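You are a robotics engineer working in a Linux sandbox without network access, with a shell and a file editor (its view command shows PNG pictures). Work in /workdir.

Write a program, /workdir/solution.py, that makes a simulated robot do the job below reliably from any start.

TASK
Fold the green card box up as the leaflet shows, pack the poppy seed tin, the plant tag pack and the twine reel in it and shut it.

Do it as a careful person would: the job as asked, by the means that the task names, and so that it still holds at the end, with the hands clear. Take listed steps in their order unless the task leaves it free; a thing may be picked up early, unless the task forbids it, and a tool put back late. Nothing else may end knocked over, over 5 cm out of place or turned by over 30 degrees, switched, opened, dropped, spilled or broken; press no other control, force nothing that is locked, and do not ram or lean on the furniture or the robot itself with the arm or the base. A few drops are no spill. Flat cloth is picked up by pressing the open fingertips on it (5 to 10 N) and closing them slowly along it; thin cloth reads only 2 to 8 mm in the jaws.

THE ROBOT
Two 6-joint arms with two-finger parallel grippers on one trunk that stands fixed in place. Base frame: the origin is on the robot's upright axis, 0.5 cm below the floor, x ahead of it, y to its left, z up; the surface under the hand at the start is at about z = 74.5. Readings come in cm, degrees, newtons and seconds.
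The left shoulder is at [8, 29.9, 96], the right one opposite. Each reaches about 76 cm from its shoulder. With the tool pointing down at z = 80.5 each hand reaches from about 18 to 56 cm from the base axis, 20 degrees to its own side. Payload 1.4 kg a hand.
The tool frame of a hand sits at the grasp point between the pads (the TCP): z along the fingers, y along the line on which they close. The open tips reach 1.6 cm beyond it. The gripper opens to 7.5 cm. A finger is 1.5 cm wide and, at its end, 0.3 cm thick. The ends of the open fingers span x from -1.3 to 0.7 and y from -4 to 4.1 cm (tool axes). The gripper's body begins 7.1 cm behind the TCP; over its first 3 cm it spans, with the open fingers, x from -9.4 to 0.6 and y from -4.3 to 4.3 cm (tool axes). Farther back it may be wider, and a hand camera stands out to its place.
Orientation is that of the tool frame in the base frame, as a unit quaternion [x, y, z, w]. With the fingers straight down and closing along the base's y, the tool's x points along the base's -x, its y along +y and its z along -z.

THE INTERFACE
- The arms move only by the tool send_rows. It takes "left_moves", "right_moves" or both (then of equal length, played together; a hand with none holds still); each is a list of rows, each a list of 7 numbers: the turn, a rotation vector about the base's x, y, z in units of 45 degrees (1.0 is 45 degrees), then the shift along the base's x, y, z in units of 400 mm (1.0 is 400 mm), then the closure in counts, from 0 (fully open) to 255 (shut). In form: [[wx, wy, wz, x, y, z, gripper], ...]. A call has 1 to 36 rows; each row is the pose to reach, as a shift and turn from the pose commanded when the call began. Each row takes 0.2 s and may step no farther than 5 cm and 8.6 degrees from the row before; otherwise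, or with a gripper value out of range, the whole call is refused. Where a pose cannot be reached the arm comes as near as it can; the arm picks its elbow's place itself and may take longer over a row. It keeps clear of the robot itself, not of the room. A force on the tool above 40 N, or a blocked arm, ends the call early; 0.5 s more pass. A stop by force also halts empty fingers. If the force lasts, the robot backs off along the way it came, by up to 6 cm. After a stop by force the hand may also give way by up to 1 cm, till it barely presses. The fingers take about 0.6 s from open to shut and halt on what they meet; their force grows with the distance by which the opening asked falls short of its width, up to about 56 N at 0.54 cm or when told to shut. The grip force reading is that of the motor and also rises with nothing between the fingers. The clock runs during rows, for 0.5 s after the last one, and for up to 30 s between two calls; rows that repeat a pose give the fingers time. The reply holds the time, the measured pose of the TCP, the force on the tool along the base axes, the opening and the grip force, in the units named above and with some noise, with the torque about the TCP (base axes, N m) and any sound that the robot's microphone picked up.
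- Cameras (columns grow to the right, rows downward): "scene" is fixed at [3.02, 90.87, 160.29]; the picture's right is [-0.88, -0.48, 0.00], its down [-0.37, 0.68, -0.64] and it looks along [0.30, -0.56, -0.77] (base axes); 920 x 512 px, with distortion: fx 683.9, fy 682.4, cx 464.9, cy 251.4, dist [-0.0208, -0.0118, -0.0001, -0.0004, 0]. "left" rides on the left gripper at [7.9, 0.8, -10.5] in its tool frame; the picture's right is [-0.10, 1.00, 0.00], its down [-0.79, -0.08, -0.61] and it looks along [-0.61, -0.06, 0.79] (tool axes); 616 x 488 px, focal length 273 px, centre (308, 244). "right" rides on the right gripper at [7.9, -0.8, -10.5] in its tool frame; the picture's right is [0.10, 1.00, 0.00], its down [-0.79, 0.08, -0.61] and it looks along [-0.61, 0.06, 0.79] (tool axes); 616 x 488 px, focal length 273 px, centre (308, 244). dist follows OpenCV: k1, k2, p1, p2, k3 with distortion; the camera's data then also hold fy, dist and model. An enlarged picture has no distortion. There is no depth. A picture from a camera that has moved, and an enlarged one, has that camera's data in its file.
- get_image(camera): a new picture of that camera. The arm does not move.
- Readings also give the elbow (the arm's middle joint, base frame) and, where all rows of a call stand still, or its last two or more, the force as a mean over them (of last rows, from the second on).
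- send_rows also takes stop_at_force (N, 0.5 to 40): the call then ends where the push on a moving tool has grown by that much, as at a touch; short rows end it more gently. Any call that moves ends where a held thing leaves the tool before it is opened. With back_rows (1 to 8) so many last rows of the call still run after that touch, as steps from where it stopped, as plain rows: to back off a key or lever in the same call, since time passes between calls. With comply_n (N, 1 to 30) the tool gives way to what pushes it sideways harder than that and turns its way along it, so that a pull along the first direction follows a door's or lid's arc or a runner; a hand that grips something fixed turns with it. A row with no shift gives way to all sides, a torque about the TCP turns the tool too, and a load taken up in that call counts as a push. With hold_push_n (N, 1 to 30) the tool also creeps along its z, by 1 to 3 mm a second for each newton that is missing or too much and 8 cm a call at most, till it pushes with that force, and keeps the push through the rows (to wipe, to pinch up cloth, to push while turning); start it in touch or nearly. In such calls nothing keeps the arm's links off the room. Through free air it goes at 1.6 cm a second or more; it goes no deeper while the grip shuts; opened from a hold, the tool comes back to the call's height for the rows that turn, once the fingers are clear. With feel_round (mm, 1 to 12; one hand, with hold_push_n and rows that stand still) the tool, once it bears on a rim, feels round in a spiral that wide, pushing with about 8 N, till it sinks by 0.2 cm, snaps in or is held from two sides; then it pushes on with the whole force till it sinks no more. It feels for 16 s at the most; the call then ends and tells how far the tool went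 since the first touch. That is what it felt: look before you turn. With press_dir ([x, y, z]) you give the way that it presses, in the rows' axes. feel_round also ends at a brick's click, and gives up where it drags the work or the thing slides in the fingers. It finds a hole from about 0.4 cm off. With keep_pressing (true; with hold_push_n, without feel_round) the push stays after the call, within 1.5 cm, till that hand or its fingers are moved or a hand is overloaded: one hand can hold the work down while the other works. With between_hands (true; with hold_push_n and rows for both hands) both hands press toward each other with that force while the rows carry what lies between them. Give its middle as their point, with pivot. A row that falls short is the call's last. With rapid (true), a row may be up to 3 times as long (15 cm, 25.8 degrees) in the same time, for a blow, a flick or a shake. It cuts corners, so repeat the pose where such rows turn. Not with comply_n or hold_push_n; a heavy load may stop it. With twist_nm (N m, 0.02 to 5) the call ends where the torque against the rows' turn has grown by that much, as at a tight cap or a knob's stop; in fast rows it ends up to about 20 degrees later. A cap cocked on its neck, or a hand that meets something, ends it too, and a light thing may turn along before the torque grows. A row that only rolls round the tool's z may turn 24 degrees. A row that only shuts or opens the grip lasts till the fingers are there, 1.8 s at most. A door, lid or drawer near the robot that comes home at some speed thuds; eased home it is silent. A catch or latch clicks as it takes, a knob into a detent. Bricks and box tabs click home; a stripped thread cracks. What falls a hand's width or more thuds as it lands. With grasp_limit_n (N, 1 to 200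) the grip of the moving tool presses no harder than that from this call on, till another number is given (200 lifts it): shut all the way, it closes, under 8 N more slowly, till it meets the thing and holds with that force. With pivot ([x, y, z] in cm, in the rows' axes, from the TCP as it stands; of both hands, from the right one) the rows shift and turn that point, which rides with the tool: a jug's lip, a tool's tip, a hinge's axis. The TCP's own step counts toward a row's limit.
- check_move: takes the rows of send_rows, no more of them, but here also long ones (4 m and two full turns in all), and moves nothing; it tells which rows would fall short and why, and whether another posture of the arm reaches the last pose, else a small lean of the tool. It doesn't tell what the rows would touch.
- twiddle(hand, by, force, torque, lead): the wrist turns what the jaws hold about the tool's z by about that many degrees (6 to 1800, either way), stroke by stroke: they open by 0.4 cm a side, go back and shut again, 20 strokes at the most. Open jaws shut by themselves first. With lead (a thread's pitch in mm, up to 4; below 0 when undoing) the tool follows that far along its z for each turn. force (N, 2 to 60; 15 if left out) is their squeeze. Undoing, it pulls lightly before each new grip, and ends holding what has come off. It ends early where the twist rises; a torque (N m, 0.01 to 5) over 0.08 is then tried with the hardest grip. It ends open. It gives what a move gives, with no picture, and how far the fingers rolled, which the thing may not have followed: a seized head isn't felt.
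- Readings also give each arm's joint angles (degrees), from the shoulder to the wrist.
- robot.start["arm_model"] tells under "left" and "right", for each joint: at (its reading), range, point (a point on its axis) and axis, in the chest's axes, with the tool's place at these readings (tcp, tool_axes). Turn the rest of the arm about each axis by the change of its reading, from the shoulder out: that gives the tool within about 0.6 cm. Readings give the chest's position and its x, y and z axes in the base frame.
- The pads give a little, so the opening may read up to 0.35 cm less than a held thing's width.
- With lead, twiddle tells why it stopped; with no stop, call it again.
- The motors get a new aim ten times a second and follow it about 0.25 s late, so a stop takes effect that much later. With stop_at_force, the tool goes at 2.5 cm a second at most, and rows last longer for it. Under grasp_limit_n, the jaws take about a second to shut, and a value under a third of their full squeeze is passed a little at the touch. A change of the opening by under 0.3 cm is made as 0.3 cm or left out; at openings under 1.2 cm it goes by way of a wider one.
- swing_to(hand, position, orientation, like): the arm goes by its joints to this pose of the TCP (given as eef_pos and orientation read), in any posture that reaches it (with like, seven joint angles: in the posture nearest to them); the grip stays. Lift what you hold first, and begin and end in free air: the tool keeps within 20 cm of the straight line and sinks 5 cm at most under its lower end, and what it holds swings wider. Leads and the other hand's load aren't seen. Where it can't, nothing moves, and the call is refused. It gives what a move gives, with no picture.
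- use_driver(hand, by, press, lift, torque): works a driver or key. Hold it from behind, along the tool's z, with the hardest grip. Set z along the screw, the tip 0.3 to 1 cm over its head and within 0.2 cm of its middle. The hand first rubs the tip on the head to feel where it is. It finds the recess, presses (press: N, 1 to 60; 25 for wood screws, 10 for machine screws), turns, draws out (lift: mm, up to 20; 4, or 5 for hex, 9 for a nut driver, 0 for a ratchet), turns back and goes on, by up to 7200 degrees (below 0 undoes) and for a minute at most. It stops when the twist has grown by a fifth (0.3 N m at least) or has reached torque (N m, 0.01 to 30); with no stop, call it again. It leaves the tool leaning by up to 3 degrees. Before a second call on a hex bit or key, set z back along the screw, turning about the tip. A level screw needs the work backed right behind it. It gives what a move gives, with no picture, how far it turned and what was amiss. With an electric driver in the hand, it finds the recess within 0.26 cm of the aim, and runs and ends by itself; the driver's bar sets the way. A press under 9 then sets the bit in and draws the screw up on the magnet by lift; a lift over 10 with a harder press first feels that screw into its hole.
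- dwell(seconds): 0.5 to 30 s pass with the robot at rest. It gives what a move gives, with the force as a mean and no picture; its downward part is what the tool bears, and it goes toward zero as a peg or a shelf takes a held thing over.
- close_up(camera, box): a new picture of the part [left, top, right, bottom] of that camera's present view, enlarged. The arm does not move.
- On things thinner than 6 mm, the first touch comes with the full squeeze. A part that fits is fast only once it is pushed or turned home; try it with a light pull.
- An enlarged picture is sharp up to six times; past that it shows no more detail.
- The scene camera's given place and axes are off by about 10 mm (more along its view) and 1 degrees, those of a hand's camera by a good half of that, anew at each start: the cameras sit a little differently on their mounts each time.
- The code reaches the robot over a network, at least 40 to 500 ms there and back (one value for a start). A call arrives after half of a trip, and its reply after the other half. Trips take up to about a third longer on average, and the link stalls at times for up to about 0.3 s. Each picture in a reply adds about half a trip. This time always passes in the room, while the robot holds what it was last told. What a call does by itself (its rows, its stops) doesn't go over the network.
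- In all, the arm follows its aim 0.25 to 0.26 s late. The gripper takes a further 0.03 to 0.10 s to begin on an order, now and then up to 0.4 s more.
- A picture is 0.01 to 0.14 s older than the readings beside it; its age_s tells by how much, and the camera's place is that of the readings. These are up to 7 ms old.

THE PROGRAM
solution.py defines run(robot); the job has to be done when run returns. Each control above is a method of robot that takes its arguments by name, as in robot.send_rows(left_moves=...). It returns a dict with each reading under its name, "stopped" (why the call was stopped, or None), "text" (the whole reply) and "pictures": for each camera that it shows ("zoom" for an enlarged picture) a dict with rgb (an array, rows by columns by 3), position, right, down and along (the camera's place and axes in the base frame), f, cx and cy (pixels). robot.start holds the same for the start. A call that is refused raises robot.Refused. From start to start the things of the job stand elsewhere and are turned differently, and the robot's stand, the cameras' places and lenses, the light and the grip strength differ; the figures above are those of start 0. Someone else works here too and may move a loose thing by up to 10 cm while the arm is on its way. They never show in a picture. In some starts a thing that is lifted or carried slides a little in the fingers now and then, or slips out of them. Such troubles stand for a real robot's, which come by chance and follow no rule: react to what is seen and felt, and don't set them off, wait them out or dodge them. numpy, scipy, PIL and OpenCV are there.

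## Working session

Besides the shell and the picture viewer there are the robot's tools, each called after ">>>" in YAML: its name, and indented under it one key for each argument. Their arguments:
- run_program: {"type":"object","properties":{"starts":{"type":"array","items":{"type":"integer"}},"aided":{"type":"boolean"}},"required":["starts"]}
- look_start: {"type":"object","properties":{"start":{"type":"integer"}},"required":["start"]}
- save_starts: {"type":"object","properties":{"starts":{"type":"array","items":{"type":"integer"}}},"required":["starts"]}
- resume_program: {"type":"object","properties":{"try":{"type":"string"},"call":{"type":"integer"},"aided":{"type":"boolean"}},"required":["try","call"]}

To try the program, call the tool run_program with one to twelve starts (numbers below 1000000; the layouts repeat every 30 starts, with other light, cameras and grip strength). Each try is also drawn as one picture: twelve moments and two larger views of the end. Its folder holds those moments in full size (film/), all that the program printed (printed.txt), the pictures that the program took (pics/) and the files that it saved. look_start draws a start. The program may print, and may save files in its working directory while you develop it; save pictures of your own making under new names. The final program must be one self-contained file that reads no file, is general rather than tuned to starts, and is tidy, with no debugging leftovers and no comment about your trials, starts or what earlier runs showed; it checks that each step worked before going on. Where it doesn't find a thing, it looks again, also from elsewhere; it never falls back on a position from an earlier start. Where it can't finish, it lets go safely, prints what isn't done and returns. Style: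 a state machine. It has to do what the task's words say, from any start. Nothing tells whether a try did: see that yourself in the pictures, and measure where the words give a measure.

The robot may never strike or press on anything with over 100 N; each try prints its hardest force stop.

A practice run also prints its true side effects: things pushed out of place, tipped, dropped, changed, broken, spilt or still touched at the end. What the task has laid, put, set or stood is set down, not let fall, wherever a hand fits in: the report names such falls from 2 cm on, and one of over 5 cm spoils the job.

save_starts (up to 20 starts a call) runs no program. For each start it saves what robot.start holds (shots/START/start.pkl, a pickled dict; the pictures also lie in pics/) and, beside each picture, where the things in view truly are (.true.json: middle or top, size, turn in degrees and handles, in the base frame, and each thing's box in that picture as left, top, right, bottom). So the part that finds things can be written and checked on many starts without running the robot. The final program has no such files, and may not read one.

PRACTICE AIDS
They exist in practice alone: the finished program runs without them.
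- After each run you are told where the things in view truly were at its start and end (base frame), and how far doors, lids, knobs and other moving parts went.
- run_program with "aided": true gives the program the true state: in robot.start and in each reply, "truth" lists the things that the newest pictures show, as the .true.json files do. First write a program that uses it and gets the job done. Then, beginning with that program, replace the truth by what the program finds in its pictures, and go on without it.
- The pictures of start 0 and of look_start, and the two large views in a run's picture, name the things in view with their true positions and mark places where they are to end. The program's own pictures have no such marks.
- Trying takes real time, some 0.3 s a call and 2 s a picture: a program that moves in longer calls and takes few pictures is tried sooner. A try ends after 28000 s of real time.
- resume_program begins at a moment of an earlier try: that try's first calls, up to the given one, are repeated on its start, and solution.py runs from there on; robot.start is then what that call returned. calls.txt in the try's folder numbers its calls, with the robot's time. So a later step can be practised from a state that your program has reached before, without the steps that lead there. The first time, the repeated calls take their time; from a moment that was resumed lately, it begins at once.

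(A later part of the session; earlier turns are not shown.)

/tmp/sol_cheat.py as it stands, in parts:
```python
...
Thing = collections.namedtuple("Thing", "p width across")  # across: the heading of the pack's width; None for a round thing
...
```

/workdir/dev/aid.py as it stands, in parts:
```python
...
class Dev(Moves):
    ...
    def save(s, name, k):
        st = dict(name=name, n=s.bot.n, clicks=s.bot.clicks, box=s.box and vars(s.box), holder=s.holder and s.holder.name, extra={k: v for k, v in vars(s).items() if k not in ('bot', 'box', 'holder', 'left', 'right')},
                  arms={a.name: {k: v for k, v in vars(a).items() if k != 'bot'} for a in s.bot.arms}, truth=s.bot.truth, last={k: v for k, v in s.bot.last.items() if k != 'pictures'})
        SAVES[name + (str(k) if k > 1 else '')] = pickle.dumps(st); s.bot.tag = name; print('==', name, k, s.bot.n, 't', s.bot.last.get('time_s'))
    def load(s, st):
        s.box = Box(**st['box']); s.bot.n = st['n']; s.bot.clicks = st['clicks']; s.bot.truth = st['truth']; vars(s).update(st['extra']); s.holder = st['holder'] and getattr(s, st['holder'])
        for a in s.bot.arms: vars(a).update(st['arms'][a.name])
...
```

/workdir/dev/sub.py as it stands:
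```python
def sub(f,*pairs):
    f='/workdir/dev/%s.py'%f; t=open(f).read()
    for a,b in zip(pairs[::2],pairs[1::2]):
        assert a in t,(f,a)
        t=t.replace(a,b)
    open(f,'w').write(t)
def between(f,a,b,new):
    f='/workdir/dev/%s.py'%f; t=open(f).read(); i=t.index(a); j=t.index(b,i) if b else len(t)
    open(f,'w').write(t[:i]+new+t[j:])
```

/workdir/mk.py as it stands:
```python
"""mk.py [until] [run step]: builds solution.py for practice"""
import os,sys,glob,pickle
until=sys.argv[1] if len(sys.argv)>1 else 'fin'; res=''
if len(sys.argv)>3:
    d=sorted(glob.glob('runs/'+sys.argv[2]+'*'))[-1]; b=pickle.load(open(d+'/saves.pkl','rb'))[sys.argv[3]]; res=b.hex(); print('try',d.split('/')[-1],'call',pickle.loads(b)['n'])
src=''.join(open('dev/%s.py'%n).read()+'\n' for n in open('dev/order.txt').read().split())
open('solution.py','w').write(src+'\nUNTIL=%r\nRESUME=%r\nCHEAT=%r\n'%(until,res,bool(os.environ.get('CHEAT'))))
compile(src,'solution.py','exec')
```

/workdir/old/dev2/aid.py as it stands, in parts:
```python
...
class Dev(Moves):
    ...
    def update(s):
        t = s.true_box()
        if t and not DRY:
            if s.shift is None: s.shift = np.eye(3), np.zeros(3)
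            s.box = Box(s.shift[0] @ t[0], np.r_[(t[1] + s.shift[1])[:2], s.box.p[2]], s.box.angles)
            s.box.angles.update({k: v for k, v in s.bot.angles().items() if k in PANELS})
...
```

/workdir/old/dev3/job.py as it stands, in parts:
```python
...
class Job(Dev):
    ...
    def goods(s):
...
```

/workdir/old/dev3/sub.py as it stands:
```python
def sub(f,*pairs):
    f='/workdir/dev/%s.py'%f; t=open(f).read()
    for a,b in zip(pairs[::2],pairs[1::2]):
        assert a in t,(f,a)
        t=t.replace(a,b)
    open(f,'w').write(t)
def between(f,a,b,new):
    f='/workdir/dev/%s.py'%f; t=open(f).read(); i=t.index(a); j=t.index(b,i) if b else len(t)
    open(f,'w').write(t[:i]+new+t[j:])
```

>>> run_program:
  starts: [4,15,2,5]
  aided: true

```text
start 4: the program crashed; ended at 16 s after 14 calls; force stops 0; side effects: none; picture: runs/080_start4/film.png
truly, at the start (base frame, cm): green card box middle [45.6, 27.3, 73.5], turned -94.0 degrees; poppy seed tin middle [33.5, -1.8, 74.6], turned -86.0 degrees; green card box inside top [45.8, 27.3, 73.6], turned -94.0 degrees; plant tag pack middle [41.8, -1.1, 74.6], turned -82.0 degrees; twine reel middle [50.1, -0.5, 74.7], turned -86.0 degrees; moisture meter middle [27.9, -55.1, 90.3], turned 94.0 degrees; green card box front wall middle [36.6, 27.9, 73.5], turned to -0.0 degrees (shut 90.0, open 0.0); green card box wall top middle [33.9, 28.1, 73.5], turned to -0.0 degrees (shut 90.0, open 0.0); green card box inner wall middle [31.3, 28.3, 73.5], turned to 0.0 degrees (shut 90.0, open 0.0); seedling tray middle [55.2, -57.3, 92.5], turned 94.0 degrees; green card box left front ear middle [37.2, 39.9, 73.5], turned to -0.0 degrees (shut 90.0, open 0.0); green card box left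 side middle [46.4, 39.3, 73.5], turned to 0.0 degrees (shut 90.0, open 0.0); green card box right front ear middle [35.6, 16.0, 73.5], turned to -0.0 degrees (shut 90.0, open 0.0); green card box right side middle [44.8, 15.3, 73.5], turned to 0.0 degrees (shut 90.0, open 0.0); green card box back wall middle [54.6, 26.7, 73.5], turned to -0.0 degrees (shut 90.0, open 0.0); green card box left back ear middle [55.4, 38.7, 73.5], turned to 0.0 degrees (shut 90.0, open 0.0)
truly, at the end (base frame, cm): green card box middle [45.6, 27.3, 73.5], turned -94.0 degrees; poppy seed tin middle [33.5, -1.8, 74.6], turned -86.0 degrees; green card box inside top [45.8, 27.3, 73.6], turned -94.0 degrees; plant tag pack middle [41.8, -1.1, 74.6], turned -82.0 degrees; twine reel middle [50.1, -0.5, 74.7], turned -86.0 degrees; green card box left front ear middle [37.2, 39.9, 73.5], turned to -0.0 degrees (shut 90.0, open 0.0); green card box left side middle [46.4, 39.3, 73.5], turned to 0.0 degrees (shut 90.0, open 0.0); goods tray middle [41.8, -1.1, 73.9], turned -86.0 degrees; green card box left back ear middle [55.4, 38.7, 73.5], turned to 0.0 degrees (shut 90.0, open 0.0); green card box front wall middle [36.6, 27.9, 73.5], turned to -0.0 degrees (shut 90.0, open 0.0); green card box wall top middle [33.9, 28.1, 73.5], turned to -0.0 degrees (shut 90.0, open 0.0); green card box inner wall middle [31.3, 28.3, 73.5], turned to 0.0 degrees (shut 90.0, open 0.0); seed box leaflet middle [70.7, 62.6, 86.6], turned -100.0 degrees; green card box left lid wing middle [64.1, 37.0, 73.5], turned to 0.0 degrees (shut 90.0, open 0.0); green card box back wall middle [54.6, 26.7, 73.5], turned to -0.0 degrees (shut 90.0, open 0.0); green card box right side middle [44.8, 15.3,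 73.5], turned to 0.0 degrees (shut 90.0, open 0.0)
truly, parts that move: green card box front wall turns from 90 (shut) to 0 (open) degrees: -0 at the start, -0 to -0 on the way, -0 at the end; green card box wall top turns from 90 (shut) to 0 (open) degrees: -0 at the start, -0 to -0 on the way, -0 at the end; green card box inner wall turns from 90 (shut) to 0 (open) degrees: 0 at the start, 0 to 0 on the way, 0 at the end; green card box left front ear turns from 90 (shut) to 0 (open) degrees: -0 at the start, -0 to -0 on the way, -0 at the end; green card box left side turns from 90 (shut) to 0 (open) degrees: 0 at the start, 0 to 0 on the way, 0 at the end; green card box right front ear turns from 90 (shut) to 0 (open) degrees: -0 at the start, -0 to -0 on the way, -0 at the end; green card box right side turns from 90 (shut) to 0 (open) degrees: 0 at the start, 0 to 0 on the way, 0 at the end; green card box back wall turns from 90 (shut) to 0 (open) degrees: -0 at the start, -0 to -0 on the way, -0 at the end
Traceback (most recent call last):
  File "solution.py", line 1359, in run
    s.save(name, tries[name])
    ~~~~~~^^^^^^^^^^^^^^^^^^^
  File "solution.py", line 1343, in save
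    SAVES[name + (str(k) if k > 1 else '')] = pickle.dumps(st); s.bot.tag = name; print('==', name, k, s.bot.n, 't', s.bot.last.get('time_s'))
                                              ~~~~~~~~~~~~^^^^
_pickle.PicklingError: Can't pickle <class '<run_path>.Thing'>: import of module '<run_path>' failed

start 15: the program crashed; ended at 15 s after 14 calls; force stops 0; side effects: none; picture: runs/080_start15/film.png
truly, at the start (base frame, cm): green card box middle [44.6, 17.6, 73.7], turned -99.0 degrees; poppy seed tin middle [28.9, -8.6, 74.9], turned -93.0 degrees; green card box inside top [44.7, 17.6, 73.9], turned -99.0 degrees; plant tag pack middle [37.8, -9.0, 74.8], turned -89.0 degrees; twine reel middle [46.6, -9.4, 74.9], turned -93.0 degrees; moisture meter middle [17.3, -60.9, 90.5], turned 87.0 degrees; green card box inner wall middle [30.4, 19.7, 73.7], turned to 0.0 degrees (shut 90.0, open 0.0); green card box wall top middle [33.0, 19.4, 73.7], turned to -0.0 degrees (shut 90.0, open 0.0); seedling tray middle [44.1, -66.4, 92.8], turned 87.0 degrees; green card box front wall middle [35.6, 18.9, 73.7], turned to -0.0 degrees (shut 90.0, open 0.0); green card box right front ear middle [33.6, 7.1, 73.7], turned to -0.0 degrees (shut 90.0, open 0.0); green card box left front ear middle [37.2, 30.8, 73.7], turned to -0.0 degrees (shut 90.0, open 0.0); green card box right side middle [42.8, 5.7, 73.7], turned to 0.0 degrees (shut 90.0, open 0.0); green card box left side middle [46.4, 29.5, 73.7], turned to 0.0 degrees (shut 90.0, open 0.0); green card box back wall middle [53.5, 16.2, 73.7], turned to -0.0 degrees (shut 90.0, open 0.0); copper watering jug middle [-4.2, -66.2, 95.8], turned -73.0 degrees
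truly, at the end (base frame, cm): green card box middle [44.6, 17.6, 73.7], turned -99.0 degrees; poppy seed tin middle [28.9, -8.6, 74.9], turned -93.0 degrees; green card box inside top [44.7, 17.6, 73.9], turned -99.0 degrees; plant tag pack middle [37.8, -9.0, 74.8], turned -89.0 degrees; twine reel middle [46.6, -9.4, 74.9], turned -93.0 degrees; green card box left front ear middle [37.2, 30.8, 73.7], turned to -0.0 degrees (shut 90.0, open 0.0); green card box left side middle [46.4, 29.5, 73.7], turned to 0.0 degrees (shut 90.0, open 0.0); goods tray middle [37.8, -9.0, 74.2], turned -93.0 degrees; green card box left back ear middle [55.2, 28.1, 73.7], turned to 0.0 degrees (shut 90.0, open 0.0); green card box front wall middle [35.6, 18.9, 73.7], turned to -0.0 degrees (shut 90.0, open 0.0); green card box wall top middle [33.0, 19.4, 73.7], turned to -0.0 degrees (shut 90.0, open 0.0); green card box inner wall middle [30.4, 19.7, 73.7], turned to 0.0 degrees (shut 90.0, open 0.0); green card box back wall middle [53.5, 16.2, 73.7], turned to -0.0 degrees (shut 90.0, open 0.0); green card box left lid wing middle [63.8, 25.7, 73.7], turned to 0.0 degrees (shut 90.0, open 0.0); green card box right side middle [42.8, 5.7, 73.7], turned to 0.0 degrees (shut 90.0, open 0.0); green card box right front ear middle [33.6, 7.1, 73.7], turned to -0.0 degrees (shut 90.0, open 0.0)
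truly, parts that move: green card box inner wall turns from 90 (shut) to 0 (open) degrees: 0 at the start, 0 to 0 on the way, 0 at the end; green card box wall top turns from 90 (shut) to 0 (open) degrees: -0 at the start, -0 to -0 on the way, -0 at the end; green card box front wall turns from 90 (shut) to 0 (open) degrees: -0 at the start, -0 to -0 on the way, -0 at the end; green card box right front ear turns from 90 (shut) to 0 (open) degrees: -0 at the start, -0 to -0 on the way, -0 at the end; green card box left front ear turns from 90 (shut) to 0 (open) degrees: -0 at the start, -0 to -0 on the way, -0 at the end; green card box right side turns from 90 (shut) to 0 (open) degrees: 0 at the start, 0 to 0 on the way, 0 at the end; green card box left side turns from 90 (shut) to 0 (open) degrees: 0 at the start, 0 to 0 on the way, 0 at the end; green card box back wall turns from 90 (shut) to 0 (open) degrees: -0 at the start, -0 to -0 on the way, -0 at the end
Traceback (most recent call last):
  File "solution.py", line 1359, in run
    s.save(name, tries[name])
    ~~~~~~^^^^^^^^^^^^^^^^^^^
  File "solution.py", line 1343, in save
    SAVES[name + (str(k) if k > 1 else '')] = pickle.dumps(st); s.bot.tag = name; print('==', name, k, s.bot.n, 't', s.bot.last.get('time_s'))
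                                              ~~~~~~~~~~~~^^^^
_pickle.PicklingError: Can't pickle <class '<run_path>.Thing'>: import of module '<run_path>' failed

start 2: the program crashed; ended at 14 s after 14 calls; force stops 0; side effects: none; picture: runs/080_start2/film.png
truly, at the start (base frame, cm): green card box middle [40.4, 12.1, 75.1], turned -95.0 degrees; poppy seed tin middle [23.1, -12.8, 76.2], turned -96.0 degrees; green card box inside top [40.6, 12.1, 75.2], turned -95.0 degrees; plant tag pack middle [31.8, -13.7, 76.3], turned -92.0 degrees; twine reel middle [40.4, -14.6, 76.3], turned -96.0 degrees; green card box front wall middle [31.4, 12.9, 75.1], turned to -0.0 degrees (shut 90.0, open 0.0); green card box wall top middle [28.7, 13.2, 75.1], turned to -0.0 degrees (shut 90.0, open 0.0); green card box inner wall middle [26.1, 13.4, 75.1], turned to 0.0 degrees (shut 90.0, open 0.0); green card box right front ear middle [30.1, 1.0, 75.1], turned to -0.0 degrees (shut 90.0, open 0.0); green card box right side middle [39.3, 0.1, 75.1], turned to 0.0 degrees (shut 90.0, open 0.0); goods tray middle [31.8, -13.7, 75.5], turned -96.0 degrees; green card box left front ear middle [32.3, 24.9, 75.1], turned to -0.0 degrees (shut 90.0, open 0.0); green card box left side middle [41.5, 24.1, 75.1], turned to 0.0 degrees (shut 90.0, open 0.0); green card box back wall middle [49.4, 11.3, 75.1], turned to -0.0 degrees (shut 90.0, open 0.0); green card box right back ear middle [48.2, -0.6, 75.1], turned to 0.0 degrees (shut 90.0, open 0.0); green card box left back ear middle [50.4, 23.2, 75.1], turned to 0.0 degrees (shut 90.0, open 0.0)
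truly, at the end (base frame, cm): green card box middle [40.4, 12.1, 75.1], turned -95.0 degrees; poppy seed tin middle [23.1, -12.8, 76.2], turned -96.0 degrees; green card box inside top [40.6, 12.1, 75.2], turned -95.0 degrees; plant tag pack middle [31.8, -13.7, 76.3], turned -92.0 degrees; twine reel middle [40.4, -14.6, 76.3], turned -96.0 degrees; green card box left front ear middle [32.3, 24.9, 75.1], turned to -0.0 degrees (shut 90.0, open 0.0); green card box left side middle [41.5, 24.1, 75.1], turned to 0.0 degrees (shut 90.0, open 0.0); seed box leaflet middle [57.1, 47.1, 88.2], turned -101.0 degrees; goods tray middle [31.8, -13.7, 75.5], turned -96.0 degrees; green card box left back ear middle [50.4, 23.2, 75.1], turned to 0.0 degrees (shut 90.0, open 0.0); green card box front wall middle [31.4, 12.9, 75.1], turned to -0.0 degrees (shut 90.0, open 0.0); green card box wall top middle [28.7, 13.2, 75.1], turned to -0.0 degrees (shut 90.0, open 0.0); green card box inner wall middle [26.1, 13.4, 75.1], turned to 0.0 degrees (shut 90.0, open 0.0); green card box left lid wing middle [59.1, 21.4, 75.1], turned to 0.0 degrees (shut 90.0, open 0.0); green card box right side middle [39.3, 0.1, 75.1], turned to 0.0 degrees (shut 90.0, open 0.0); green card box back wall middle [49.4, 11.3, 75.1], turned to -0.0 degrees (shut 90.0, open 0.0)
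truly, parts that move: green card box front wall turns from 90 (shut) to 0 (open) degrees: -0 at the start, -0 to -0 on the way, -0 at the end; green card box wall top turns from 90 (shut) to 0 (open) degrees: -0 at the start, -0 to -0 on the way, -0 at the end; green card box inner wall turns from 90 (shut) to 0 (open) degrees: 0 at the start, 0 to 0 on the way, 0 at the end; green card box right front ear turns from 90 (shut) to 0 (open) degrees: -0 at the start, -0 to -0 on the way, -0 at the end; green card box right side turns from 90 (shut) to 0 (open) degrees: 0 at the start, 0 to 0 on the way, 0 at the end; green card box left front ear turns from 90 (shut) to 0 (open) degrees: -0 at the start, -0 to -0 on the way, -0 at the end; green card box left side turns from 90 (shut) to 0 (open) degrees: 0 at the start, 0 to 0 on the way, 0 at the end; green card box back wall turns from 90 (shut) to 0 (open) degrees: -0 at the start, -0 to -0 on the way, -0 at the end
Traceback (most recent call last):
  File "solution.py", line 1359, in run
    s.save(name, tries[name])
    ~~~~~~^^^^^^^^^^^^^^^^^^^
  File "solution.py", line 1343, in save
    SAVES[name + (str(k) if k > 1 else '')] = pickle.dumps(st); s.bot.tag = name; print('==', name, k, s.bot.n, 't', s.bot.last.get('time_s'))
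                                              ~~~~~~~~~~~~^^^^
_pickle.PicklingError: Can't pickle <class '<run_path>.Thing'>: import of module '<run_path>' failed

start 5: the program crashed; ended at 20 s after 14 calls; force stops 0; side effects: none; picture: runs/080_start5/film.png
truly, at the start (base frame, cm): green card box middle [47.1, 33.2, 74.5], turned 25.0 degrees; poppy seed tin middle [42.0, -1.9, 75.6], turned -87.0 degrees; green card box inside top [47.1, 33.4, 74.6], turned 25.0 degrees; plant tag pack middle [49.9, -1.5, 75.7], turned -83.0 degrees; twine reel middle [57.9, -1.1, 75.7], turned -87.0 degrees; moisture meter middle [34.6, -55.1, 91.3], turned 93.0 degrees; green card box left side middle [36.2, 28.1, 74.5], turned to 0.0 degrees (shut 90.0, open 0.0); green card box left front ear middle [40.2, 19.8, 74.5], turned to -0.0 degrees (shut 90.0, open 0.0); green card box left back ear middle [32.5, 36.3, 74.5], turned to 0.0 degrees (shut 90.0, open 0.0); green card box left lid wing middle [29.7, 44.7, 74.5], turned to 0.0 degrees (shut 90.0, open 0.0); green card box front wall middle [50.9, 25.1, 74.5], turned to -0.0 degrees (shut 90.0, open 0.0); green card box back wall middle [43.3, 41.4, 74.5], turned to -0.0 degrees (shut 90.0, open 0.0); green card box wall top middle [52.1, 22.6, 74.5], turned to -0.0 degrees (shut 90.0, open 0.0); green card box inner wall middle [53.2, 20.2, 74.5], turned to -0.0 degrees (shut 90.0, open 0.0); green card box lid middle [39.7, 49.1, 74.5], turned to -0.0 degrees (shut 90.0, open 0.0); green card box right side middle [58.0, 38.3, 74.5], turned to 0.0 degrees (shut 90.0, open 0.0)
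truly, at the end (base frame, cm): green card box middle [47.1, 33.2, 74.5], turned 25.0 degrees; poppy seed tin middle [42.0, -1.9, 75.6], turned -87.0 degrees; green card box inside top [47.1, 33.4, 74.6], turned 25.0 degrees; plant tag pack middle [49.9, -1.5, 75.7], turned -83.0 degrees; twine reel middle [57.9, -1.1, 75.7], turned -87.0 degrees; green card box lid flap middle [36.3, 56.4, 74.5], turned to 0.0 degrees (shut 90.0, open 0.0); green card box right lid wing middle [49.5, 54.0, 74.5], turned to 0.0 degrees (shut 90.0, open 0.0); green card box lid middle [39.7, 49.1, 74.5], turned to -0.0 degrees (shut 90.0, open 0.0); goods tray middle [49.9, -1.5, 74.9], turned -87.0 degrees; green card box right back ear middle [54.2, 46.4, 74.5], turned to 0.0 degrees (shut 90.0, open 0.0); green card box back wall middle [43.3, 41.4, 74.5], turned to -0.0 degrees (shut 90.0, open 0.0); green card box left lid wing middle [29.7, 44.7, 74.5], turned to 0.0 degrees (shut 90.0, open 0.0); green card box left back ear middle [32.5, 36.3, 74.5], turned to 0.0 degrees (shut 90.0, open 0.0); green card box right side middle [58.0, 38.3, 74.5], turned to 0.0 degrees (shut 90.0, open 0.0); green card box left front ear middle [40.2, 19.8, 74.5], turned to -0.0 degrees (shut 90.0, open 0.0); green card box left side middle [36.2, 28.1, 74.5], turned to 0.0 degrees (shut 90.0, open 0.0)
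truly, parts that move: green card box left side turns from 90 (shut) to 0 (open) degrees: 0 at the start, 0 to 0 on the way, 0 at the end; green card box left front ear turns from 90 (shut) to 0 (open) degrees: -0 at the start, -0 to -0 on the way, -0 at the end; green card box left back ear turns from 90 (shut) to 0 (open) degrees: 0 at the start, 0 to 0 on the way, 0 at the end; green card box left lid wing turns from 90 (shut) to 0 (open) degrees: 0 at the start, 0 to 0 on the way, 0 at the end; green card box front wall turns from 90 (shut) to 0 (open) degrees: -0 at the start, -0 to -0 on the way, -0 at the end; green card box back wall turns from 90 (shut) to 0 (open) degrees: -0 at the start, -0 to -0 on the way, -0 at the end; green card box wall top turns from 90 (shut) to 0 (open) degrees: -0 at the start, -0 to -0 on the way, -0 at the end; green card box inner wall turns from 90 (shut) to 0 (open) degrees: -0 at the start, -0 to -0 on the way, -0 at the end
Traceback (most recent call last):
  File "solution.py", line 1359, in run
    s.save(name, tries[name])
    ~~~~~~^^^^^^^^^^^^^^^^^^^
  File "solution.py", line 1343, in save
    SAVES[name + (str(k) if k > 1 else '')] = pickle.dumps(st); s.bot.tag = name; print('==', name, k, s.bot.n, 't', s.bot.last.get('time_s'))
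                                              ~~~~~~~~~~~~^^^^
_pickle.PicklingError: Can't pickle <class '<run_path>.Thing'>: import of module '<run_path>' failed
```

```bash
cd /workdir; cat > /tmp/e.py <<'E'
from sub import *
sub('aid',"extra={k: v for k, v in vars(s).items() if k not in ('bot', 'box', 'holder', 'left', 'right')},","extra={k: v for k, v in vars(s).items() if k not in ('bot', 'box', 'holder', 'left', 'right', 'goods', 'carrying')}, goods={k: tuple(v) for k, v in s.goods.items()}, carrying=s.carrying and (s.carrying[0].name, s.carrying[1]),",
"vars(s).update(st['extra']);","vars(s).update(st['extra']); s.goods = {k: Thing(*v) for k, v in st['goods'].items()}; s.carrying = st['carrying'] and (getattr(s, st['carrying'][0]), st['carrying'][1]);")
E
cd dev; PYTHONPATH=. python3 /tmp/e.py; cd ..; python3 mk.py fin; cat /tmp/dryall.txt | cut -c1-220; wc -l /tmp/dryall.err
```

```text
84 /tmp/dryall.err
```

>>> run_program:
  starts: [4,15]
  aided: true

```text
start 4: the program ran to its end; ended at 1153 s after 847 calls; force stops 0; side effects: none; picture: runs/081_start4/film.png
truly, at the start (base frame, cm): green card box middle [45.6, 27.3, 73.5], turned -94.0 degrees; poppy seed tin middle [33.5, -1.8, 74.6], turned -86.0 degrees; green card box inside top [45.8, 27.3, 73.6], turned -94.0 degrees; plant tag pack middle [41.8, -1.1, 74.6], turned -82.0 degrees; twine reel middle [50.1, -0.5, 74.7], turned -86.0 degrees; moisture meter middle [27.9, -55.1, 90.3], turned 94.0 degrees; green card box front wall middle [36.6, 27.9, 73.5], turned to -0.0 degrees (shut 90.0, open 0.0); green card box wall top middle [33.9, 28.1, 73.5], turned to -0.0 degrees (shut 90.0, open 0.0); green card box inner wall middle [31.3, 28.3, 73.5],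 turned to 0.0 degrees (shut 90.0, open 0.0); seedling tray middle [55.2, -57.3, 92.5], turned 94.0 degrees; green card box left front ear middle [37.2, 39.9, 73.5], turned to -0.0 degrees (shut 90.0, open 0.0); green card box left side middle [46.4, 39.3, 73.5], turned to 0.0 degrees (shut 90.0, open 0.0); green card box right front ear middle [35.6, 16.0, 73.5], turned to -0.0 degrees (shut 90.0, open 0.0); green card box right side middle [44.8, 15.3, 73.5], turned to 0.0 degrees (shut 90.0, open 0.0); green card box back wall middle [54.6, 26.7, 73.5], turned to -0.0 degrees (shut 90.0, open 0.0); green card box left back ear middle [55.4, 38.7, 73.5], turned to 0.0 degrees (shut 90.0, open 0.0)
truly, at the end (base frame, cm): green card box inside top [38.3, 20.1, 73.6], turned -83.0 degrees; moisture meter middle [27.9, -55.1, 90.3], turned 94.0 degrees; green card box left lid wing middle [37.4, 29.1, 76.1], turned to 93.2 degrees (shut 90.0, open 0.0); green card box left side middle [36.9, 29.6, 75.8], turned to 91.1 degrees (shut 90.0, open 0.0); green card box wall top middle [31.8, 19.3, 78.2], turned to 92.7 degrees (shut 90.0, open 0.0); green card box lid middle [38.7, 20.1, 77.8], turned to 94.1 degrees (shut 90.0, open 0.0); green card box front wall middle [31.5, 19.2, 75.8], turned to 89.4 degrees (shut 90.0, open 0.0); green card box inner wall middle [32.2, 19.3, 75.8], turned to 86.4 degrees (shut 90.0, open 0.0); green card box lid flap middle [32.6, 19.4, 75.6], turned to 85.8 degrees (shut 90.0, open 0.0); green card box back wall middle [44.8, 20.9, 75.8], turned to 88.9 degrees (shut 90.0, open 0.0); green card box right side middle [39.3, 10.4, 75.8], turned to 89.6 degrees (shut 90.0, open 0.0); seedling tray middle [55.2, -57.3, 92.5], turned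 94.0 degrees; copper watering jug middle [7.2, -63.1, 95.6], turned -66.0 degrees; goods tray middle [45.5, -1.1, 73.9], turned -85.0 degrees
truly, parts that move: green card box front wall turns from 90 (shut) to 0 (open) degrees: -0 at the start, -0 to 90.6 on the way, 89.4 at the end; green card box wall top turns from 90 (shut) to 0 (open) degrees: -0 at the start, -0 to 98.3 on the way, 92.7 at the end; green card box inner wall turns from 90 (shut) to 0 (open) degrees: 0 at the start, 0 to 103.3 on the way, 86.4 at the end; green card box left front ear turns from 90 (shut) to 0 (open) degrees: -0 at the start, -19.7 to 123.8 on the way, 89.6 at the end; green card box left side turns from 90 (shut) to 0 (open) degrees: 0 at the start, 0 to 143.2 on the way, 91.1 at the end; green card box right front ear turns from 90 (shut) to 0 (open) degrees: -0 at the start, -7.1 to 113 on the way, 89.6 at the end; green card box right side turns from 90 (shut) to 0 (open) degrees: 0 at the start, 0 to 137.9 on the way, 89.6 at the end; green card box back wall turns from 90 (shut) to 0 (open) degrees: -0 at the start, -0.8 to 90.2 on the way, 88.9 at the end
FAIL shut_lid 702 Trouble('the flap has caught on the front wall')
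FAIL shut_lid 769 Trouble('the flap has caught on the front wall')
END {'place_blank': 4, 'shut_lid': 4, 'recover': 2} finish

start 15: the program ran to its end; ended at 989 s after 730 calls; force stops 0; side effects: none; picture: runs/081_start15/film.png
truly, at the start (base frame, cm): green card box middle [44.6, 17.6, 73.7], turned -99.0 degrees; poppy seed tin middle [28.9, -8.6, 74.9], turned -93.0 degrees; green card box inside top [44.7, 17.6, 73.9], turned -99.0 degrees; plant tag pack middle [37.8, -9.0, 74.8], turned -89.0 degrees; twine reel middle [46.6, -9.4, 74.9], turned -93.0 degrees; moisture meter middle [17.3, -60.9, 90.5], turned 87.0 degrees; green card box inner wall middle [30.4, 19.7, 73.7], turned to 0.0 degrees (shut 90.0, open 0.0); green card box wall top middle [33.0, 19.4, 73.7], turned to -0.0 degrees (shut 90.0, open 0.0); seedling tray middle [44.1, -66.4, 92.8], turned 87.0 degrees; green card box front wall middle [35.6, 18.9, 73.7], turned to -0.0 degrees (shut 90.0, open 0.0); green card box right front ear middle [33.6, 7.1, 73.7], turned to -0.0 degrees (shut 90.0, open 0.0); green card box left front ear middle [37.2, 30.8, 73.7], turned to -0.0 degrees (shut 90.0, open 0.0); green card box right side middle [42.8, 5.7, 73.7], turned to 0.0 degrees (shut 90.0, open 0.0); green card box left side middle [46.4, 29.5, 73.7], turned to 0.0 degrees (shut 90.0, open 0.0); green card box back wall middle [53.5, 16.2, 73.7], turned to -0.0 degrees (shut 90.0, open 0.0); copper watering jug middle [-4.2, -66.2, 95.8], turned -73.0 degrees
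truly, at the end (base frame, cm): green card box middle [36.9, 12.0, 73.7], turned -83.0 degrees; plant tag pack middle [34.4, 11.9, 74.7], turned -85.0 degrees; green card box left lid wing middle [36.2, 21.1, 77.2], turned to 93.2 degrees (shut 90.0, open 0.0); green card box left side middle [35.8, 21.5, 76.1], turned to 91.2 degrees (shut 90.0, open 0.0); moisture meter middle [17.3, -60.9, 90.5], turned 87.0 degrees; green card box wall top middle [30.6, 11.3, 78.4], turned to 90.9 degrees (shut 90.0, open 0.0); green card box lid middle [37.7, 12.1, 78.9], turned to 88.5 degrees (shut 90.0, open 0.0); green card box lid flap middle [31.5, 11.4, 77.5], turned to 90.0 degrees (shut 90.0, open 0.0); green card box inner wall middle [31.0, 11.3, 76.1], turned to 88.2 degrees (shut 90.0, open 0.0); green card box front wall middle [30.3, 11.2, 76.1], turned to 89.4 degrees (shut 90.0, open 0.0); green card box back wall middle [43.7, 12.8, 76.1], turned to 86.9 degrees (shut 90.0, open 0.0); goods tray middle [39.7, -9.2, 74.2], turned -92.0 degrees; green card box right lid wing middle [38.3, 2.9, 77.2], turned to 90.9 degrees (shut 90.0, open 0.0); green card box right side middle [38.0, 2.4, 76.1], turned to 89.4 degrees (shut 90.0, open 0.0); seedling tray middle [44.1, -66.4, 92.8], turned 87.0 degrees
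truly, parts that move: green card box inner wall turns from 90 (shut) to 0 (open) degrees: 0 at the start, 0 to 110.3 on the way, 88.2 at the end; green card box wall top turns from 90 (shut) to 0 (open) degrees: -0 at the start, -0 to 98.3 on the way, 90.9 at the end; green card box front wall turns from 90 (shut) to 0 (open) degrees: -0 at the start, -0 to 90.6 on the way, 89.4 at the end; green card box right front ear turns from 90 (shut) to 0 (open) degrees: -0 at the start, -10.5 to 115.5 on the way, 89.6 at the end; green card box left front ear turns from 90 (shut) to 0 (open) degrees: -0 at the start, -14.7 to 131.3 on the way, 89.6 at the end; green card box right side turns from 90 (shut) to 0 (open) degrees: 0 at the start, 0 to 139.5 on the way, 89.4 at the end; green card box left side turns from 90 (shut) to 0 (open) degrees: 0 at the start, 0 to 141.5 on the way, 91.2 at the end; green card box back wall turns from 90 (shut) to 0 (open) degrees: -0 at the start, -0.8 to 90.6 on the way, 86.9 at the end
END {'place_blank': 3, 'back_wall': 3} finish
```

```bash
cd /workdir; cat runs/081_start4/notes.txt | cut -c1-170
```

```text
== find_blank 1 0 t 0.0
9 LOOK 0 0.96 [45.6 27. ] -4 err [ 0.  -0.3] 0.2 
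== find_tray 1 9 t 10.3
14 GOODS [0.8 2.3] reel [  5.9 -28.9] e[-0.6 -1.7]  tin [-10.4 -29.7] e[-0.3 -0.1] pack [ -2.4 -28.8] e[-0.5 -0.5]
TRAY -1.8 -0.1
== place_blank 1 14 t 15.7
18 drag l [-5.5 -0.4  0.1] e [0. 0. 1.] F [-1  1  9] g 0.0 box (45.6, 27.3, -4.0, 0)
28 LOOK 1 0.97 [38.2 23.7] 0 err [-0.  -0.4] -0.4 
== place_blank 2 28 t 34.5
== calibrate 1 28 t 34.5
CAL 0.58 [ 1.2  -0.27 -0.03] -0.4 [array([ 0.2, -0.6, -0.1, -2.2, -0.2,  0.1, -0. , -0.9, -0.5, -0.4, -0.1,  0.4]), array([-0.5,  0.1, -0.2, -1.3, -0.3, -4.3, -0.3, -0.2,
68 LOOK 2 0.97 [39.3 23.5] 0 err [-0.1 -0.3] -0.0 
== find_tray 2 68 t 78.9
73 GOODS [0.8 3.1] reel [ 11.4 -24.8] e[-0.5 -0.4]  tin [ -5. -26.] e[-0.3 -0.4] pack [  3.1 -25.4] e[-0.5 -0.5]
TRAY -0.8 -0.4
== place_blank 3 73 t 84.0
75 drag l [-5.5 11.   0.4] e [ 0.  -0.   0.4] F [0 1 6] g 0.0 box (38.2, 24.1, 1.0, 0)
75 drag r [ -5.6 -10.7   0.4] e [-0.   0.3  0.4] F [-1 -1  2] g 0.0
85 LOOK 3 0.95 [36.8 23. ] 1 err [-0.2 -0.2] 0.1 
== place_blank 4 85 t 99.3
== right_side 1 85 t 99.3
95 bite r [ -1.7 -11.6   0.8] e [-0.2  0.6  0.5] F [ -4 -16   2] g 4.07 box (35.7, 23.5, 1.0, 0)
107 prise r [ -1.7 -11.1   2.7] e [-0.2  0.1 -0.5] F [ -5 -19   2] g 4.09 side- 25
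113 LOOK 4 0.81 [36.8 23.1] 1 err [-0.1 -0.1] 0.1 side- 8/9
117 under r [ -1.1 -13.9   0.1] e [-0.1  0.3  0.1] F [-4 -7  2] g 0.0 side- 7
131 first r [ -1.2 -11.5   3.6] e [-0.2  0.4 -0.1] F [ 0 -4 -2] g 0.0 side- 61
149 over r [-0.6 -6.7  2.8] e [0.4 0.7 0.8] F [-3 -6  6] g 0.0 fear- -6 side- 138 bear- -6 box (35.7, 23.4, 1.0, 0)
155 LOOK 5 0.76 [36.7 23.1] 0 err [-0.2 -0. ] 0.2 side- 79/81
== right_side 2 155 t 168.2
== left_side 1 155 t 168.2
169 bite l [-1.6 12.1  0.6] e [-0.1 -0.1  0.3] F [ 1 13  1] g 4.09 fear- -1 side- 81 bear- -1
177 prise l [-1.6  6.5  4. ] e [-0.1 -4.7  0.8] F [2 1 0] g 4.0 side+ 8
183 LOOK 6 0.77 [36.7 22.9] 0 err [-0.3 -0.2] -0.4 side+ 8/8
191 bite l [-1.5 12.1  0.6] e [ 0.  -0.   0.3] F [ 1 14  1] g 4.1 box (35.7, 23.5, 1.0, 0)
199 prise l [-1.3  8.9  3.3] e [ 0.2 -2.3  0.1] F [ 2  5 -1] g 4.03 side+ 72
205 LOOK 7 0.72 [36.6 22.9] 0 err [-0.3 -0.3] -0.3 side+ 37/38
227 over l [-0.8  7.9  2. ] e [0.2 0.6 0. ] F [-1  9 10] g 0.0 fear+ -17 side+ 142 bear+ -17
233 LOOK 8 0.66 [36.6 22.9] 0 err [-0.4 -0.3] -0.2 side+ 83/84 fear+ 0/-7 bear+ 0/-7
== left_side 2 233 t 252.8
== left_front_ear 1 233 t 252.8
239 pinch l [-0.1 -9.9  2.3] e [-0.1  0.1 -0.2] F [1 1 4] g 0.2 fear+ -7 side+ 84 side- 89 bear+ -7 box (35.7, 23.2, 1.0, 0)
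249 LOOK 9 0.88 [42.7 19.9] 1 err [-0.3 -0.1] 0.4 fear+ -7/-7 bear+ 0/-7
265 ear l [-4.7  4.1  2.7] e [ 0.1  0.2 -0. ] F [-3  0  1] g 3.01 fear+ 124 side+ 88 side- 81 box (41.8, 20.3, 1.0, 0)
271 LOOK 10 0.77 [42.7 19.9] 1 err [-0.3 -0.2] 0.2 fear+ 72/71 bear+ 0/-7
== left_front_ear 2 271 t 312.3
== right_front_ear 1 271 t 312.3
289 ear r [-4.3 -2.7  4.1] e [0.5 1.3 1.4] F [-3 -1  3] g 2.93 fear+ 71 side+ 84 fear- 109 side- 84 box (41.8, 20.3, 2.0, 0)
295 LOOK 11 0.73 [42.6 20. ] 1 err [-0.3  0. ] 0.3 fear- 62/61 bear+ 0/-7
== right_front_ear 2 295 t 344.4
== front_crease 1 295 t 344.4
301 pinch l [-4.1  9.8  1.5] e [ 0.1  0.  -0. ] F [1 0 1] g 0.2 side+ 85 fear- 61 side- 81 box (41.8, 20.2, 2.0, 0)
303 tilt l [-7.5  9.6  2.6] e [-1.2 -0.2 -0.3] F [ 2 -1  2] g 0.2 front 48 top 2 inner 1 fear+ 81 side+ 84 fear- 69 side- 69 back -1 box (37.7, 19.9, 2.0, 49)
314 LOOK 12 0.85 [42.7 19.9] 2 err [-0.3 -0. ] -0.1 bear+ 0/-7 front 24/23
== front_crease 2 314 t 377.4
== front_wall 1 314 t 377.4
CHECK 317 right hand would fall short: row 10, 11, 12, 13 (row 10: the arm would meet the robot's body; short by 0.7 cm and 0.0 degrees; no clear posture reaches the last
327 clamp l [4.2 7.2 0.6] e [-0.3  0.  -0.2] F [ 2  4 24] g 5.36 front 78 top 7 inner 6 fear+ 89 side+ 92 fear- 84 side- 68 back 0 bear+ 6 box (41.8, 20.2, 2.0, 0)
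337 roll r [-5.1 -5.1  2.9] e [0.3 0.2 0.9] F [-2 -3 10] g 2.74 front 90 top 98 inner 40 fear+ 90 side+ 90 fear- 90 side- 90 bear+ 0 box (41.8, 20.1, 2.0, 0)
339 low r [-5.6 -5.3  0.8] e [-0.1 -0.  -1.2] F [ 0 -1  7] g 2.74 inner 58
341 squeeze r [-6.4 -5.2  0.8] e [-0.1  0.1  0.2] F [2 0 9] g 0.86 top 77 inner 103 side+ 89 side- 89
345 stroke r [-6.5 -5.5  0.4] e [-0.2 -0.2  0.1] F [ 0 -3 22] g 0.86
TEXT 353 ['heard: click, click']
353 stroke r [-6.7 -6.  -0.2] e [-0.4 -0.7 -0.5] F [-2 -3 26] g 0.9 top 80 inner 100
365 press r [-4.  -2.7  3.2] e [-0.3  0.2 -0. ] F [ 2 -2 11] g 0.0 inner 99
367 press r [-4.2 -2.8  2.9] e [-0.5  0.1 -0.3] F [ 2 -3 20] g 0.0 front 89 top 88 inner 91
380 LOOK 13 0.83 [42.9 19.9] 2 err [-0. -0.] 0.0 front 89/89 top 62/90 inner 93/89
== front_wall 2 380 t 450.1
== left_back_ear 1 380 t 450.1
384 pinch l [ 0.1 -9.9  2.7] e [ 0.1 -0.3  0.1] F [ 1 -1  2] g 0.2 top 90 inner 89 box (41.7, 20.0, 3.0, 0)
394 LOOK 14 0.83 [35.2 20.3] 0 err [-0. -0.] 0.1 bear+ -0/0 top 85/90
414 ear l [3.2 7.1 2.4] e [-0.4  0.  -0. ] F [ 3 -1 -1] g 0.0 side+ 90 side- 90 bear+ 151 box (34.0, 20.6, 1.0, 0)
420 LOOK 15 0.82 [35.1 20.3] 1 err [-0.1 -0.1] 0.3 bear+ 89/88 top 83/90
== left_back_ear 2 420 t 505.3
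== right_back_ear 1 420 t 505.3
442 ear r [ 4.2 -6.1  2.4] e [ 0.1 -0.   0.1] F [4 4 0] g 0.0 bear+ 88 bear- 147 box (33.8, 20.5, -1.0, 0)
448 LOOK 16 0.80 [35.1 20.3] -1 err [0.1 0.1] -0.1 bear- 86/85 top 82/90
== right_back_ear 2 448 t 538.0
== back_wall 1 448 t 538.0
454 pinch l [2.2 9.7 2.1] e [-0.3  0.1 -0.4] F [1 2 3] g 0.22 bear- 85 box (33.8, 20.6, -1.0, 0)
459 tilt l [1.7 9.5 5. ] e [-0.2  0.   0.6] F [-4  0  7] g 0.22 back 81 bear+ 89 bear- 89 box (33.2, 20.4, -1.0, 81)
461 down l [2.7 9.5 2.2] e [-0.7 -0.2 -0.7] F [ 0 -1  2] g 0.22 back 37 bear+ 87 bear- 85 box (34.1, 20.4, -2.0, 1)
469 LOOK 17 0.78 [35.4 20.2] -2 err [-0.2 -0. ] 0.1 top 78/90 back 37/37
== back_wall 2 469 t 587.1
== left_wing 1 469 t 587.1
473 pinch l [-0.2 -9.8  2.2] e [-0.2 -0.1 -0.3] F [-1  0  1] g 0.2 box (34.3, 20.4, -1.0, 0)
483 LOOK 18 0.78 [31.5 19.1] 16 err [-0.3  0.1] 0.2 top 77/90 wing+ 2/0
487 pinch l [16.5 11.   8.7] e [-0.1  0.   0.1] F [ 1  2 -2] g 0.2 back 35 wing+ 29 lid 2 box (30.5, 18.4, 17.0, 2)
489 over l [17.3 -4.9  8. ] e [-0.1  0.2 -0.5] F [-2  1  3] g 0.2 wing+ 157 lid 4 box (30.4, 23.7, -33.0, 7)
500 LOOK 19 0.77 [31.5 23.2] -35 err [-0.  -0.1] 0.2 top 80/90 inner 98/89 wing+ 108/94
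== left_wing 2 500 t 660.8
== right_wing 1 500 t 660.8
504 pinch l [-0.2 -9.9  2.2] e [-0.2 -0.2 -0.3] F [-1  1  2] g 0.2 back 34 wing+ 94 lid -2 box (30.2, 23.4, -34.0, 0)
514 LOOK 20 0.79 [32.7 20. ] -42 err [-0.1 -0.1] 0.3 top 80/90 inner 99/89 wing+ 103/94 wing- 1/0
518 pinch l [ 17.1 -11.1   7.8] e [-0.1 -0.1 -0.2] F [ 0 -4 -2] g 0.2 back 33 wing- 28 lid 1 box (31.8, 20.4, -43.0, 5)
520 over l [17.8 -7.   7.4] e [ 0.5  0.4 -0.4] F [-2  0  2] g 0.2 back 34 wing- 153 lid 6 box (32.9, 20.3, -44.0, 9)
531 LOOK 21 0.83 [32.4 20.3] -41 err [-0.  0.] 0.2 top 79/90 inner 99/89 wing+ 100/94 wing- 92/92
== right_wing 2 531 t 730.0
== lid_flap 1 531 t 730.0
535 pinch r [21.9 -4.3 11.2] e [ 0.4  0.2 -0.1] F [5 2 1] g 0.2 wing- 92 lid 3 tuck 32 box (31.3, 20.9, -42.0, 6)
537 over r [20.3 -1.6  7.5] e [-0.4  0.1 -0.8] F [0 0 1] g 0.2 tuck 132 box (31.1, 19.9, -32.0, 15)
548 LOOK 22 0.86 [32.1 20.6] -34 err [ 0.1 -0. ] 0.3 fear+ 84/90 top 81/90 inner 100/89 tuck 78/78
== lid_flap 2 548 t 773.0
== pack_tin 1 548 t 773.0
552 pinch l [ -0.2 -10.    2.4] e [-0.2 -0.2 -0.1] F [-1  0  2] g 0.2 side- 89 lid -1 tuck 78 box (30.7, 20.7, -34.0, 0)
562 LOOK 23 0.80 [37.9 18.4] 0 err [-0.2 -0. ] 0.2 fear+ 84/90 top 78/90 inner 100/89
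567 GOODS [0.8 3.2] reel [ 12.9 -19.6] e[-0.5 -0.4]  tin [ -3.6 -20.9] e[-0.4 -0.4] pack [  4.5 -20.1] e[-0.6 -0.3]
GRIP left 10 1.8 yaw 116 1.5 yaw -162 [2.8 4.5 0.3]
572 GOODS [1.  2.1]  tin [ -3.3 -20.9] e[-0.1 -0.3]
576 land l [ -3.4 -20.9   1. ] e [-0.4 -0.1  0.7] F [-4  4  6] g 7.2 box (36.9, 18.7, 0.0, 0)
578 grip l [ -3.2 -21.3   1. ] e [-0.2 -0.4  0.7] F [-3  2  3] g 4.55
584 put l [2.7 4.3 0.5] e [-0.2 -0.2  0.2] F [-1  0  5] g 4.32
594 LOOK 24 0.80 [37.9 18.4] 0 err [-0.2 -0. ] 0.0 fear+ 85/90 top 76/90 inner 100/89
== pack_tin 2 594 t 838.6
597 GOODS [1. 2.]  tin [1.9 4.2] e[-0.4 -0. ]
== pack_tags 1 597 t 841.0
602 GOODS [0.  2.5] reel [ 13.4 -19.6] e[-0.6 -0.4] pack [  5.1 -19.8] e[-0.6 -0. ]
GRIP left 5 1.8 yaw 95 1.3 yaw 90 [-2.3 -1.5  0.3]
607 GOODS [0.2 3. ] pack [  5.6 -19.8] e[-0.2 -0.1]
611 land l [  5.6 -19.8   1. ] e [-0.2 -0.2  0.7] F [-2  0  4] g 6.32
613 grip l [  5.5 -19.8   1. ] e [-0.3 -0.2  0.7] F [-2  1  6] g 3.62
619 put l [-2.3 -1.6  0.5] e [-0.1 -0.2  0.2] F [-1  0  5] g 3.55
629 LOOK 25 0.82 [37.8 18.4] 0 err [-0.2 -0. ] -0.1 top 75/90 inner 100/89
== pack_tags 2 629 t 878.0
632 GOODS [0.9 3.3] reel [ 14.3 -19.5] e[-0.3 -0.5]  tin [1.7 4.1] e[-0.6 -0.1] pack [-2.4 -1.8] e[-0.2 -0.2]
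== pack_reel 1 632 t 880.5
637 GOODS [0.  3.2] reel [ 14.1 -19.3] e[-0.5 -0.3] pack [-2.6 -2.1] e[-0.4 -0.5]
GRIP left 20 1.8 yaw 131 1.7 yaw 155 [ 2.9 -4.3  0.3]
642 GOODS [0.  1.6] reel [ 14.9 -19.7] e[ 0.3 -0.7]
646 land l [ 14.7 -19.9   1.2] e [-0.3 -0.5  0.9] F [-7  5  4] g 6.89 box (36.8, 18.7, 0.0, 0)
648 grip l [ 15.3 -20.4   1.2] e [ 0.3 -1.   0.9] F [-7  5  3] g 4.27
654 put l [ 2.9 -4.4  0.7] e [-0.2 -0.1  0.4] F [-2  1  8] g 4.27
664 LOOK 26 0.81 [37.9 18.3] 0 err [-0.2 -0. ] -0.1 top 74/90 inner 100/89
== pack_reel 2 664 t 920.5
667 GOODS [1.  3.4] reel [ 2.4 -4.6] e[-0.3 -0.3]  tin [2.1 4.1] e[-0.2 -0.1] pack [-2.6 -1.7] e[-0.3 -0.1]
== shut_lid 1 667 t 922.9
685 up 42 3.5 l [-2.9  3.9 11.3] e [-0.  -0.1 -0.1] F [5 0 0] g 7.29 front 90 top 92 inner 87 side- 90 back 68 bear+ 90 bear- 90 lid 41 box (36.6, 18.6, 0.0, 0)
696 LOOK 27 0.10 [35.  17.1] -7 err [6.9 0.7] -19.1 top 74/92 inner 100/87 back 64/75 lid 75/26
696 free 63 3.0 l [-5.3  3.7  9. ] e [-0.  -0.3  0.2] F [3 0 2] g 7.27 front 89 back 75 bear+ 89 lid 26 tuck 80 box (26.9, 16.7, 12.0, 0)
698 bend l [0.8 3.7 8.7] e [ 1.  -0.3  0.5] F [0 3 7] g 3.08 back 59 bear+ 88 bear- 87 lid 45 tuck 112 box (26.5, 17.2, 2.0, 0)
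702 down l [1.4 3.6 7.4] e [ 1.1 -0.4  1.4] F [-5  3 27] g 3.22 side+ 92 back 38 bear+ 90 bear- 88 wing- 93 wing+ 96 lid 78 tuck 113 box (26.5, 17.1, 2.0, 0)
FAIL shut_lid 702 Trouble('the flap has caught on the front wall')
== recover 1 702 t 962.2
717 LOOK 28 0.27 [30.7 13.9] -89 err [ 2.8 -2.6] -92.2 top 74/92 inner 101/87 back 160/56 lid 18/37
724 LOOK 29 0.75 [27.7 16.9] 1 err [-0.2  0. ] 0.2 top 80/92 inner 100/87 back 46/47 lid 37/37
== shut_lid 2 724 t 984.0
728 pinch l [  0.6 -10.    2.4] e [ 0.6 -0.2 -0.2] F [1 0 3] g 0.2 back 30 bear+ 88 bear- 85 wing- 87 wing+ 94 lid 38 tuck 74 box (26.8, 16.9, 2.0, 0)
738 LOOK 30 0.77 [38.3 18.9] -1 err [-0.2 -0. ] 0.0 fear+ 85/90 top 78/92 inner 100/87 back 34/34 lid 35/36
750 up 41 3.4 l [-2.9  3.9 11.5] e [-0.  -0.1  0.1] F [4 0 0] g 7.51 front 90 back 46 bear+ 89 bear- 89 lid 59 tuck 78 box (37.0, 19.2, -1.0, 0)
761 LOOK 31 0.82 [37.4 19.5] 1 err [0.1 0.3] -0.6 fear+ 85/90 top 77/92 inner 100/87 back 91/90 lid 66/67
761 free 66 2.5 l [-6.1  3.7  8.8] e [0.  0.1 0. ] F [ 4 -1  0] g 7.51 front 89 back 90 bear+ 90 lid 67 box (36.1, 19.4, 2.0, 0)
763 bend l [-1.   4.   7.6] e [-0.6  0.  -0.8] F [-1  0  2] g 2.38 back 86 bear+ 89 lid 77 tuck 90 box (39.5, 19.6, -1.0, 0)
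769 down l [0.8 3.9 7.2] e [ 0.8 -0.1  1. ] F [-1  1  9] g 2.45 front 90 tuck 91 box (41.7, 19.7, -2.0, 0)
FAIL shut_lid 769 Trouble('the flap has caught on the front wall')
== recover 2 769 t 1049.7
784 LOOK 32 0.79 [42.8 19.5] -2 err [-0.2  0.1] -0.0 top 75/92 inner 100/87 back 48/48 lid 44/43
== shut_lid 3 784 t 1064.6
788 pinch l [ 0.4 -9.8  2.3] e [ 0.4 -0.  -0.2] F [1 0 1] g 0.2 front 89 side- 89 back 27 bear+ 86 bear- 83 lid 40 tuck 79 box (41.6, 19.8, -1.0, 0)
798 LOOK 33 0.71 [38.4 19.5] 0 err [-0.1  0. ] -0.0 fear+ 84/90 bear- 89/84 top 74/92 inner 100/87 back 34/34 lid 38/39
810 up 37 3.4 l [-2.5  4.  11.7] e [0.3 0.  0.3] F [ 3 -1  2] g 7.51 front 90 side+ 91 side- 90 back 47 bear+ 88 bear- 88 lid 59 tuck 78 box (37.3, 19.7, 0.0, 0)
823 LOOK 34 0.66 [35.1 19.9] 8 err [-0.1  0.3] -0.7 fear- 83/90 front 101/89 top 71/92 inner 100/87 back 83/84 lid 68/68
823 free 58 4.5 l [-3.4  4.3  8.7] e [-0.1  0.2 -0.1] F [2 0 1] g 7.51 front 89 back 84 bear+ 89 wing+ 93 lid 68 box (34.0, 19.9, 9.0, 0)
825 bend l [1.  3.6 7.8] e [ 0.5 -0.4 -0.1] F [-1  1  2] g 3.85 back 85 lid 75 tuck 94 box (38.1, 20.0, 5.0, 0)
829 down l [1.  3.9 5.8] e [-0.1 -0.1 -0.1] F [-1 -1  8] g 3.76 front 90 back 86 wing- 88 lid 83 tuck 93 box (38.9, 20.2, 5.0, 0)
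831 open l [-3.2  3.7  6. ] e [ 0.7 -0.3 -0.1] F [-2  1  2] g 5.96 front 89 top 93 inner 86 back 87 bear+ 90 lid 86 tuck 92 box (38.2, 20.0, 7.0, 0)
832 LOOK 35 0.63 [39.4 20.1] 6 err [0.1 0.3] -0.8 fear+ 84/90 fear- 82/90 front 100/89 top 70/93 inner 100/86 back 86/88 lid 88/86
834 home l [-4.7  4.   4.6] e [-0.3 -0.  -0.2] F [-2  1 12] g 5.94 back 89 lid 94 tuck 86 box (38.1, 20.0, 7.0, 0)
836 out l [-4.9  3.9  6.4] e [-0.8 -0.1 -0.4] F [ 0 -1 -2] g 5.96
837 LOOK 36 0.64 [39.4 20.1] 6 err [0.1 0.3] -0.7 fear+ 84/90 fear- 82/90 top 68/93 inner 101/86 back 89/89 lid 87/94
843 LOOK 37 0.78 [39.2 19.7] 7 err [-0.2 -0. ] -0.2 fear- 84/90 top 66/93 inner 101/86 back 90/89 lid 92/94 wing- 78/88
== shut_lid 4 843 t 1145.7
== finish 1 843 t 1145.7
END {'place_blank': 4, 'shut_lid': 4, 'recover': 2} finish
```

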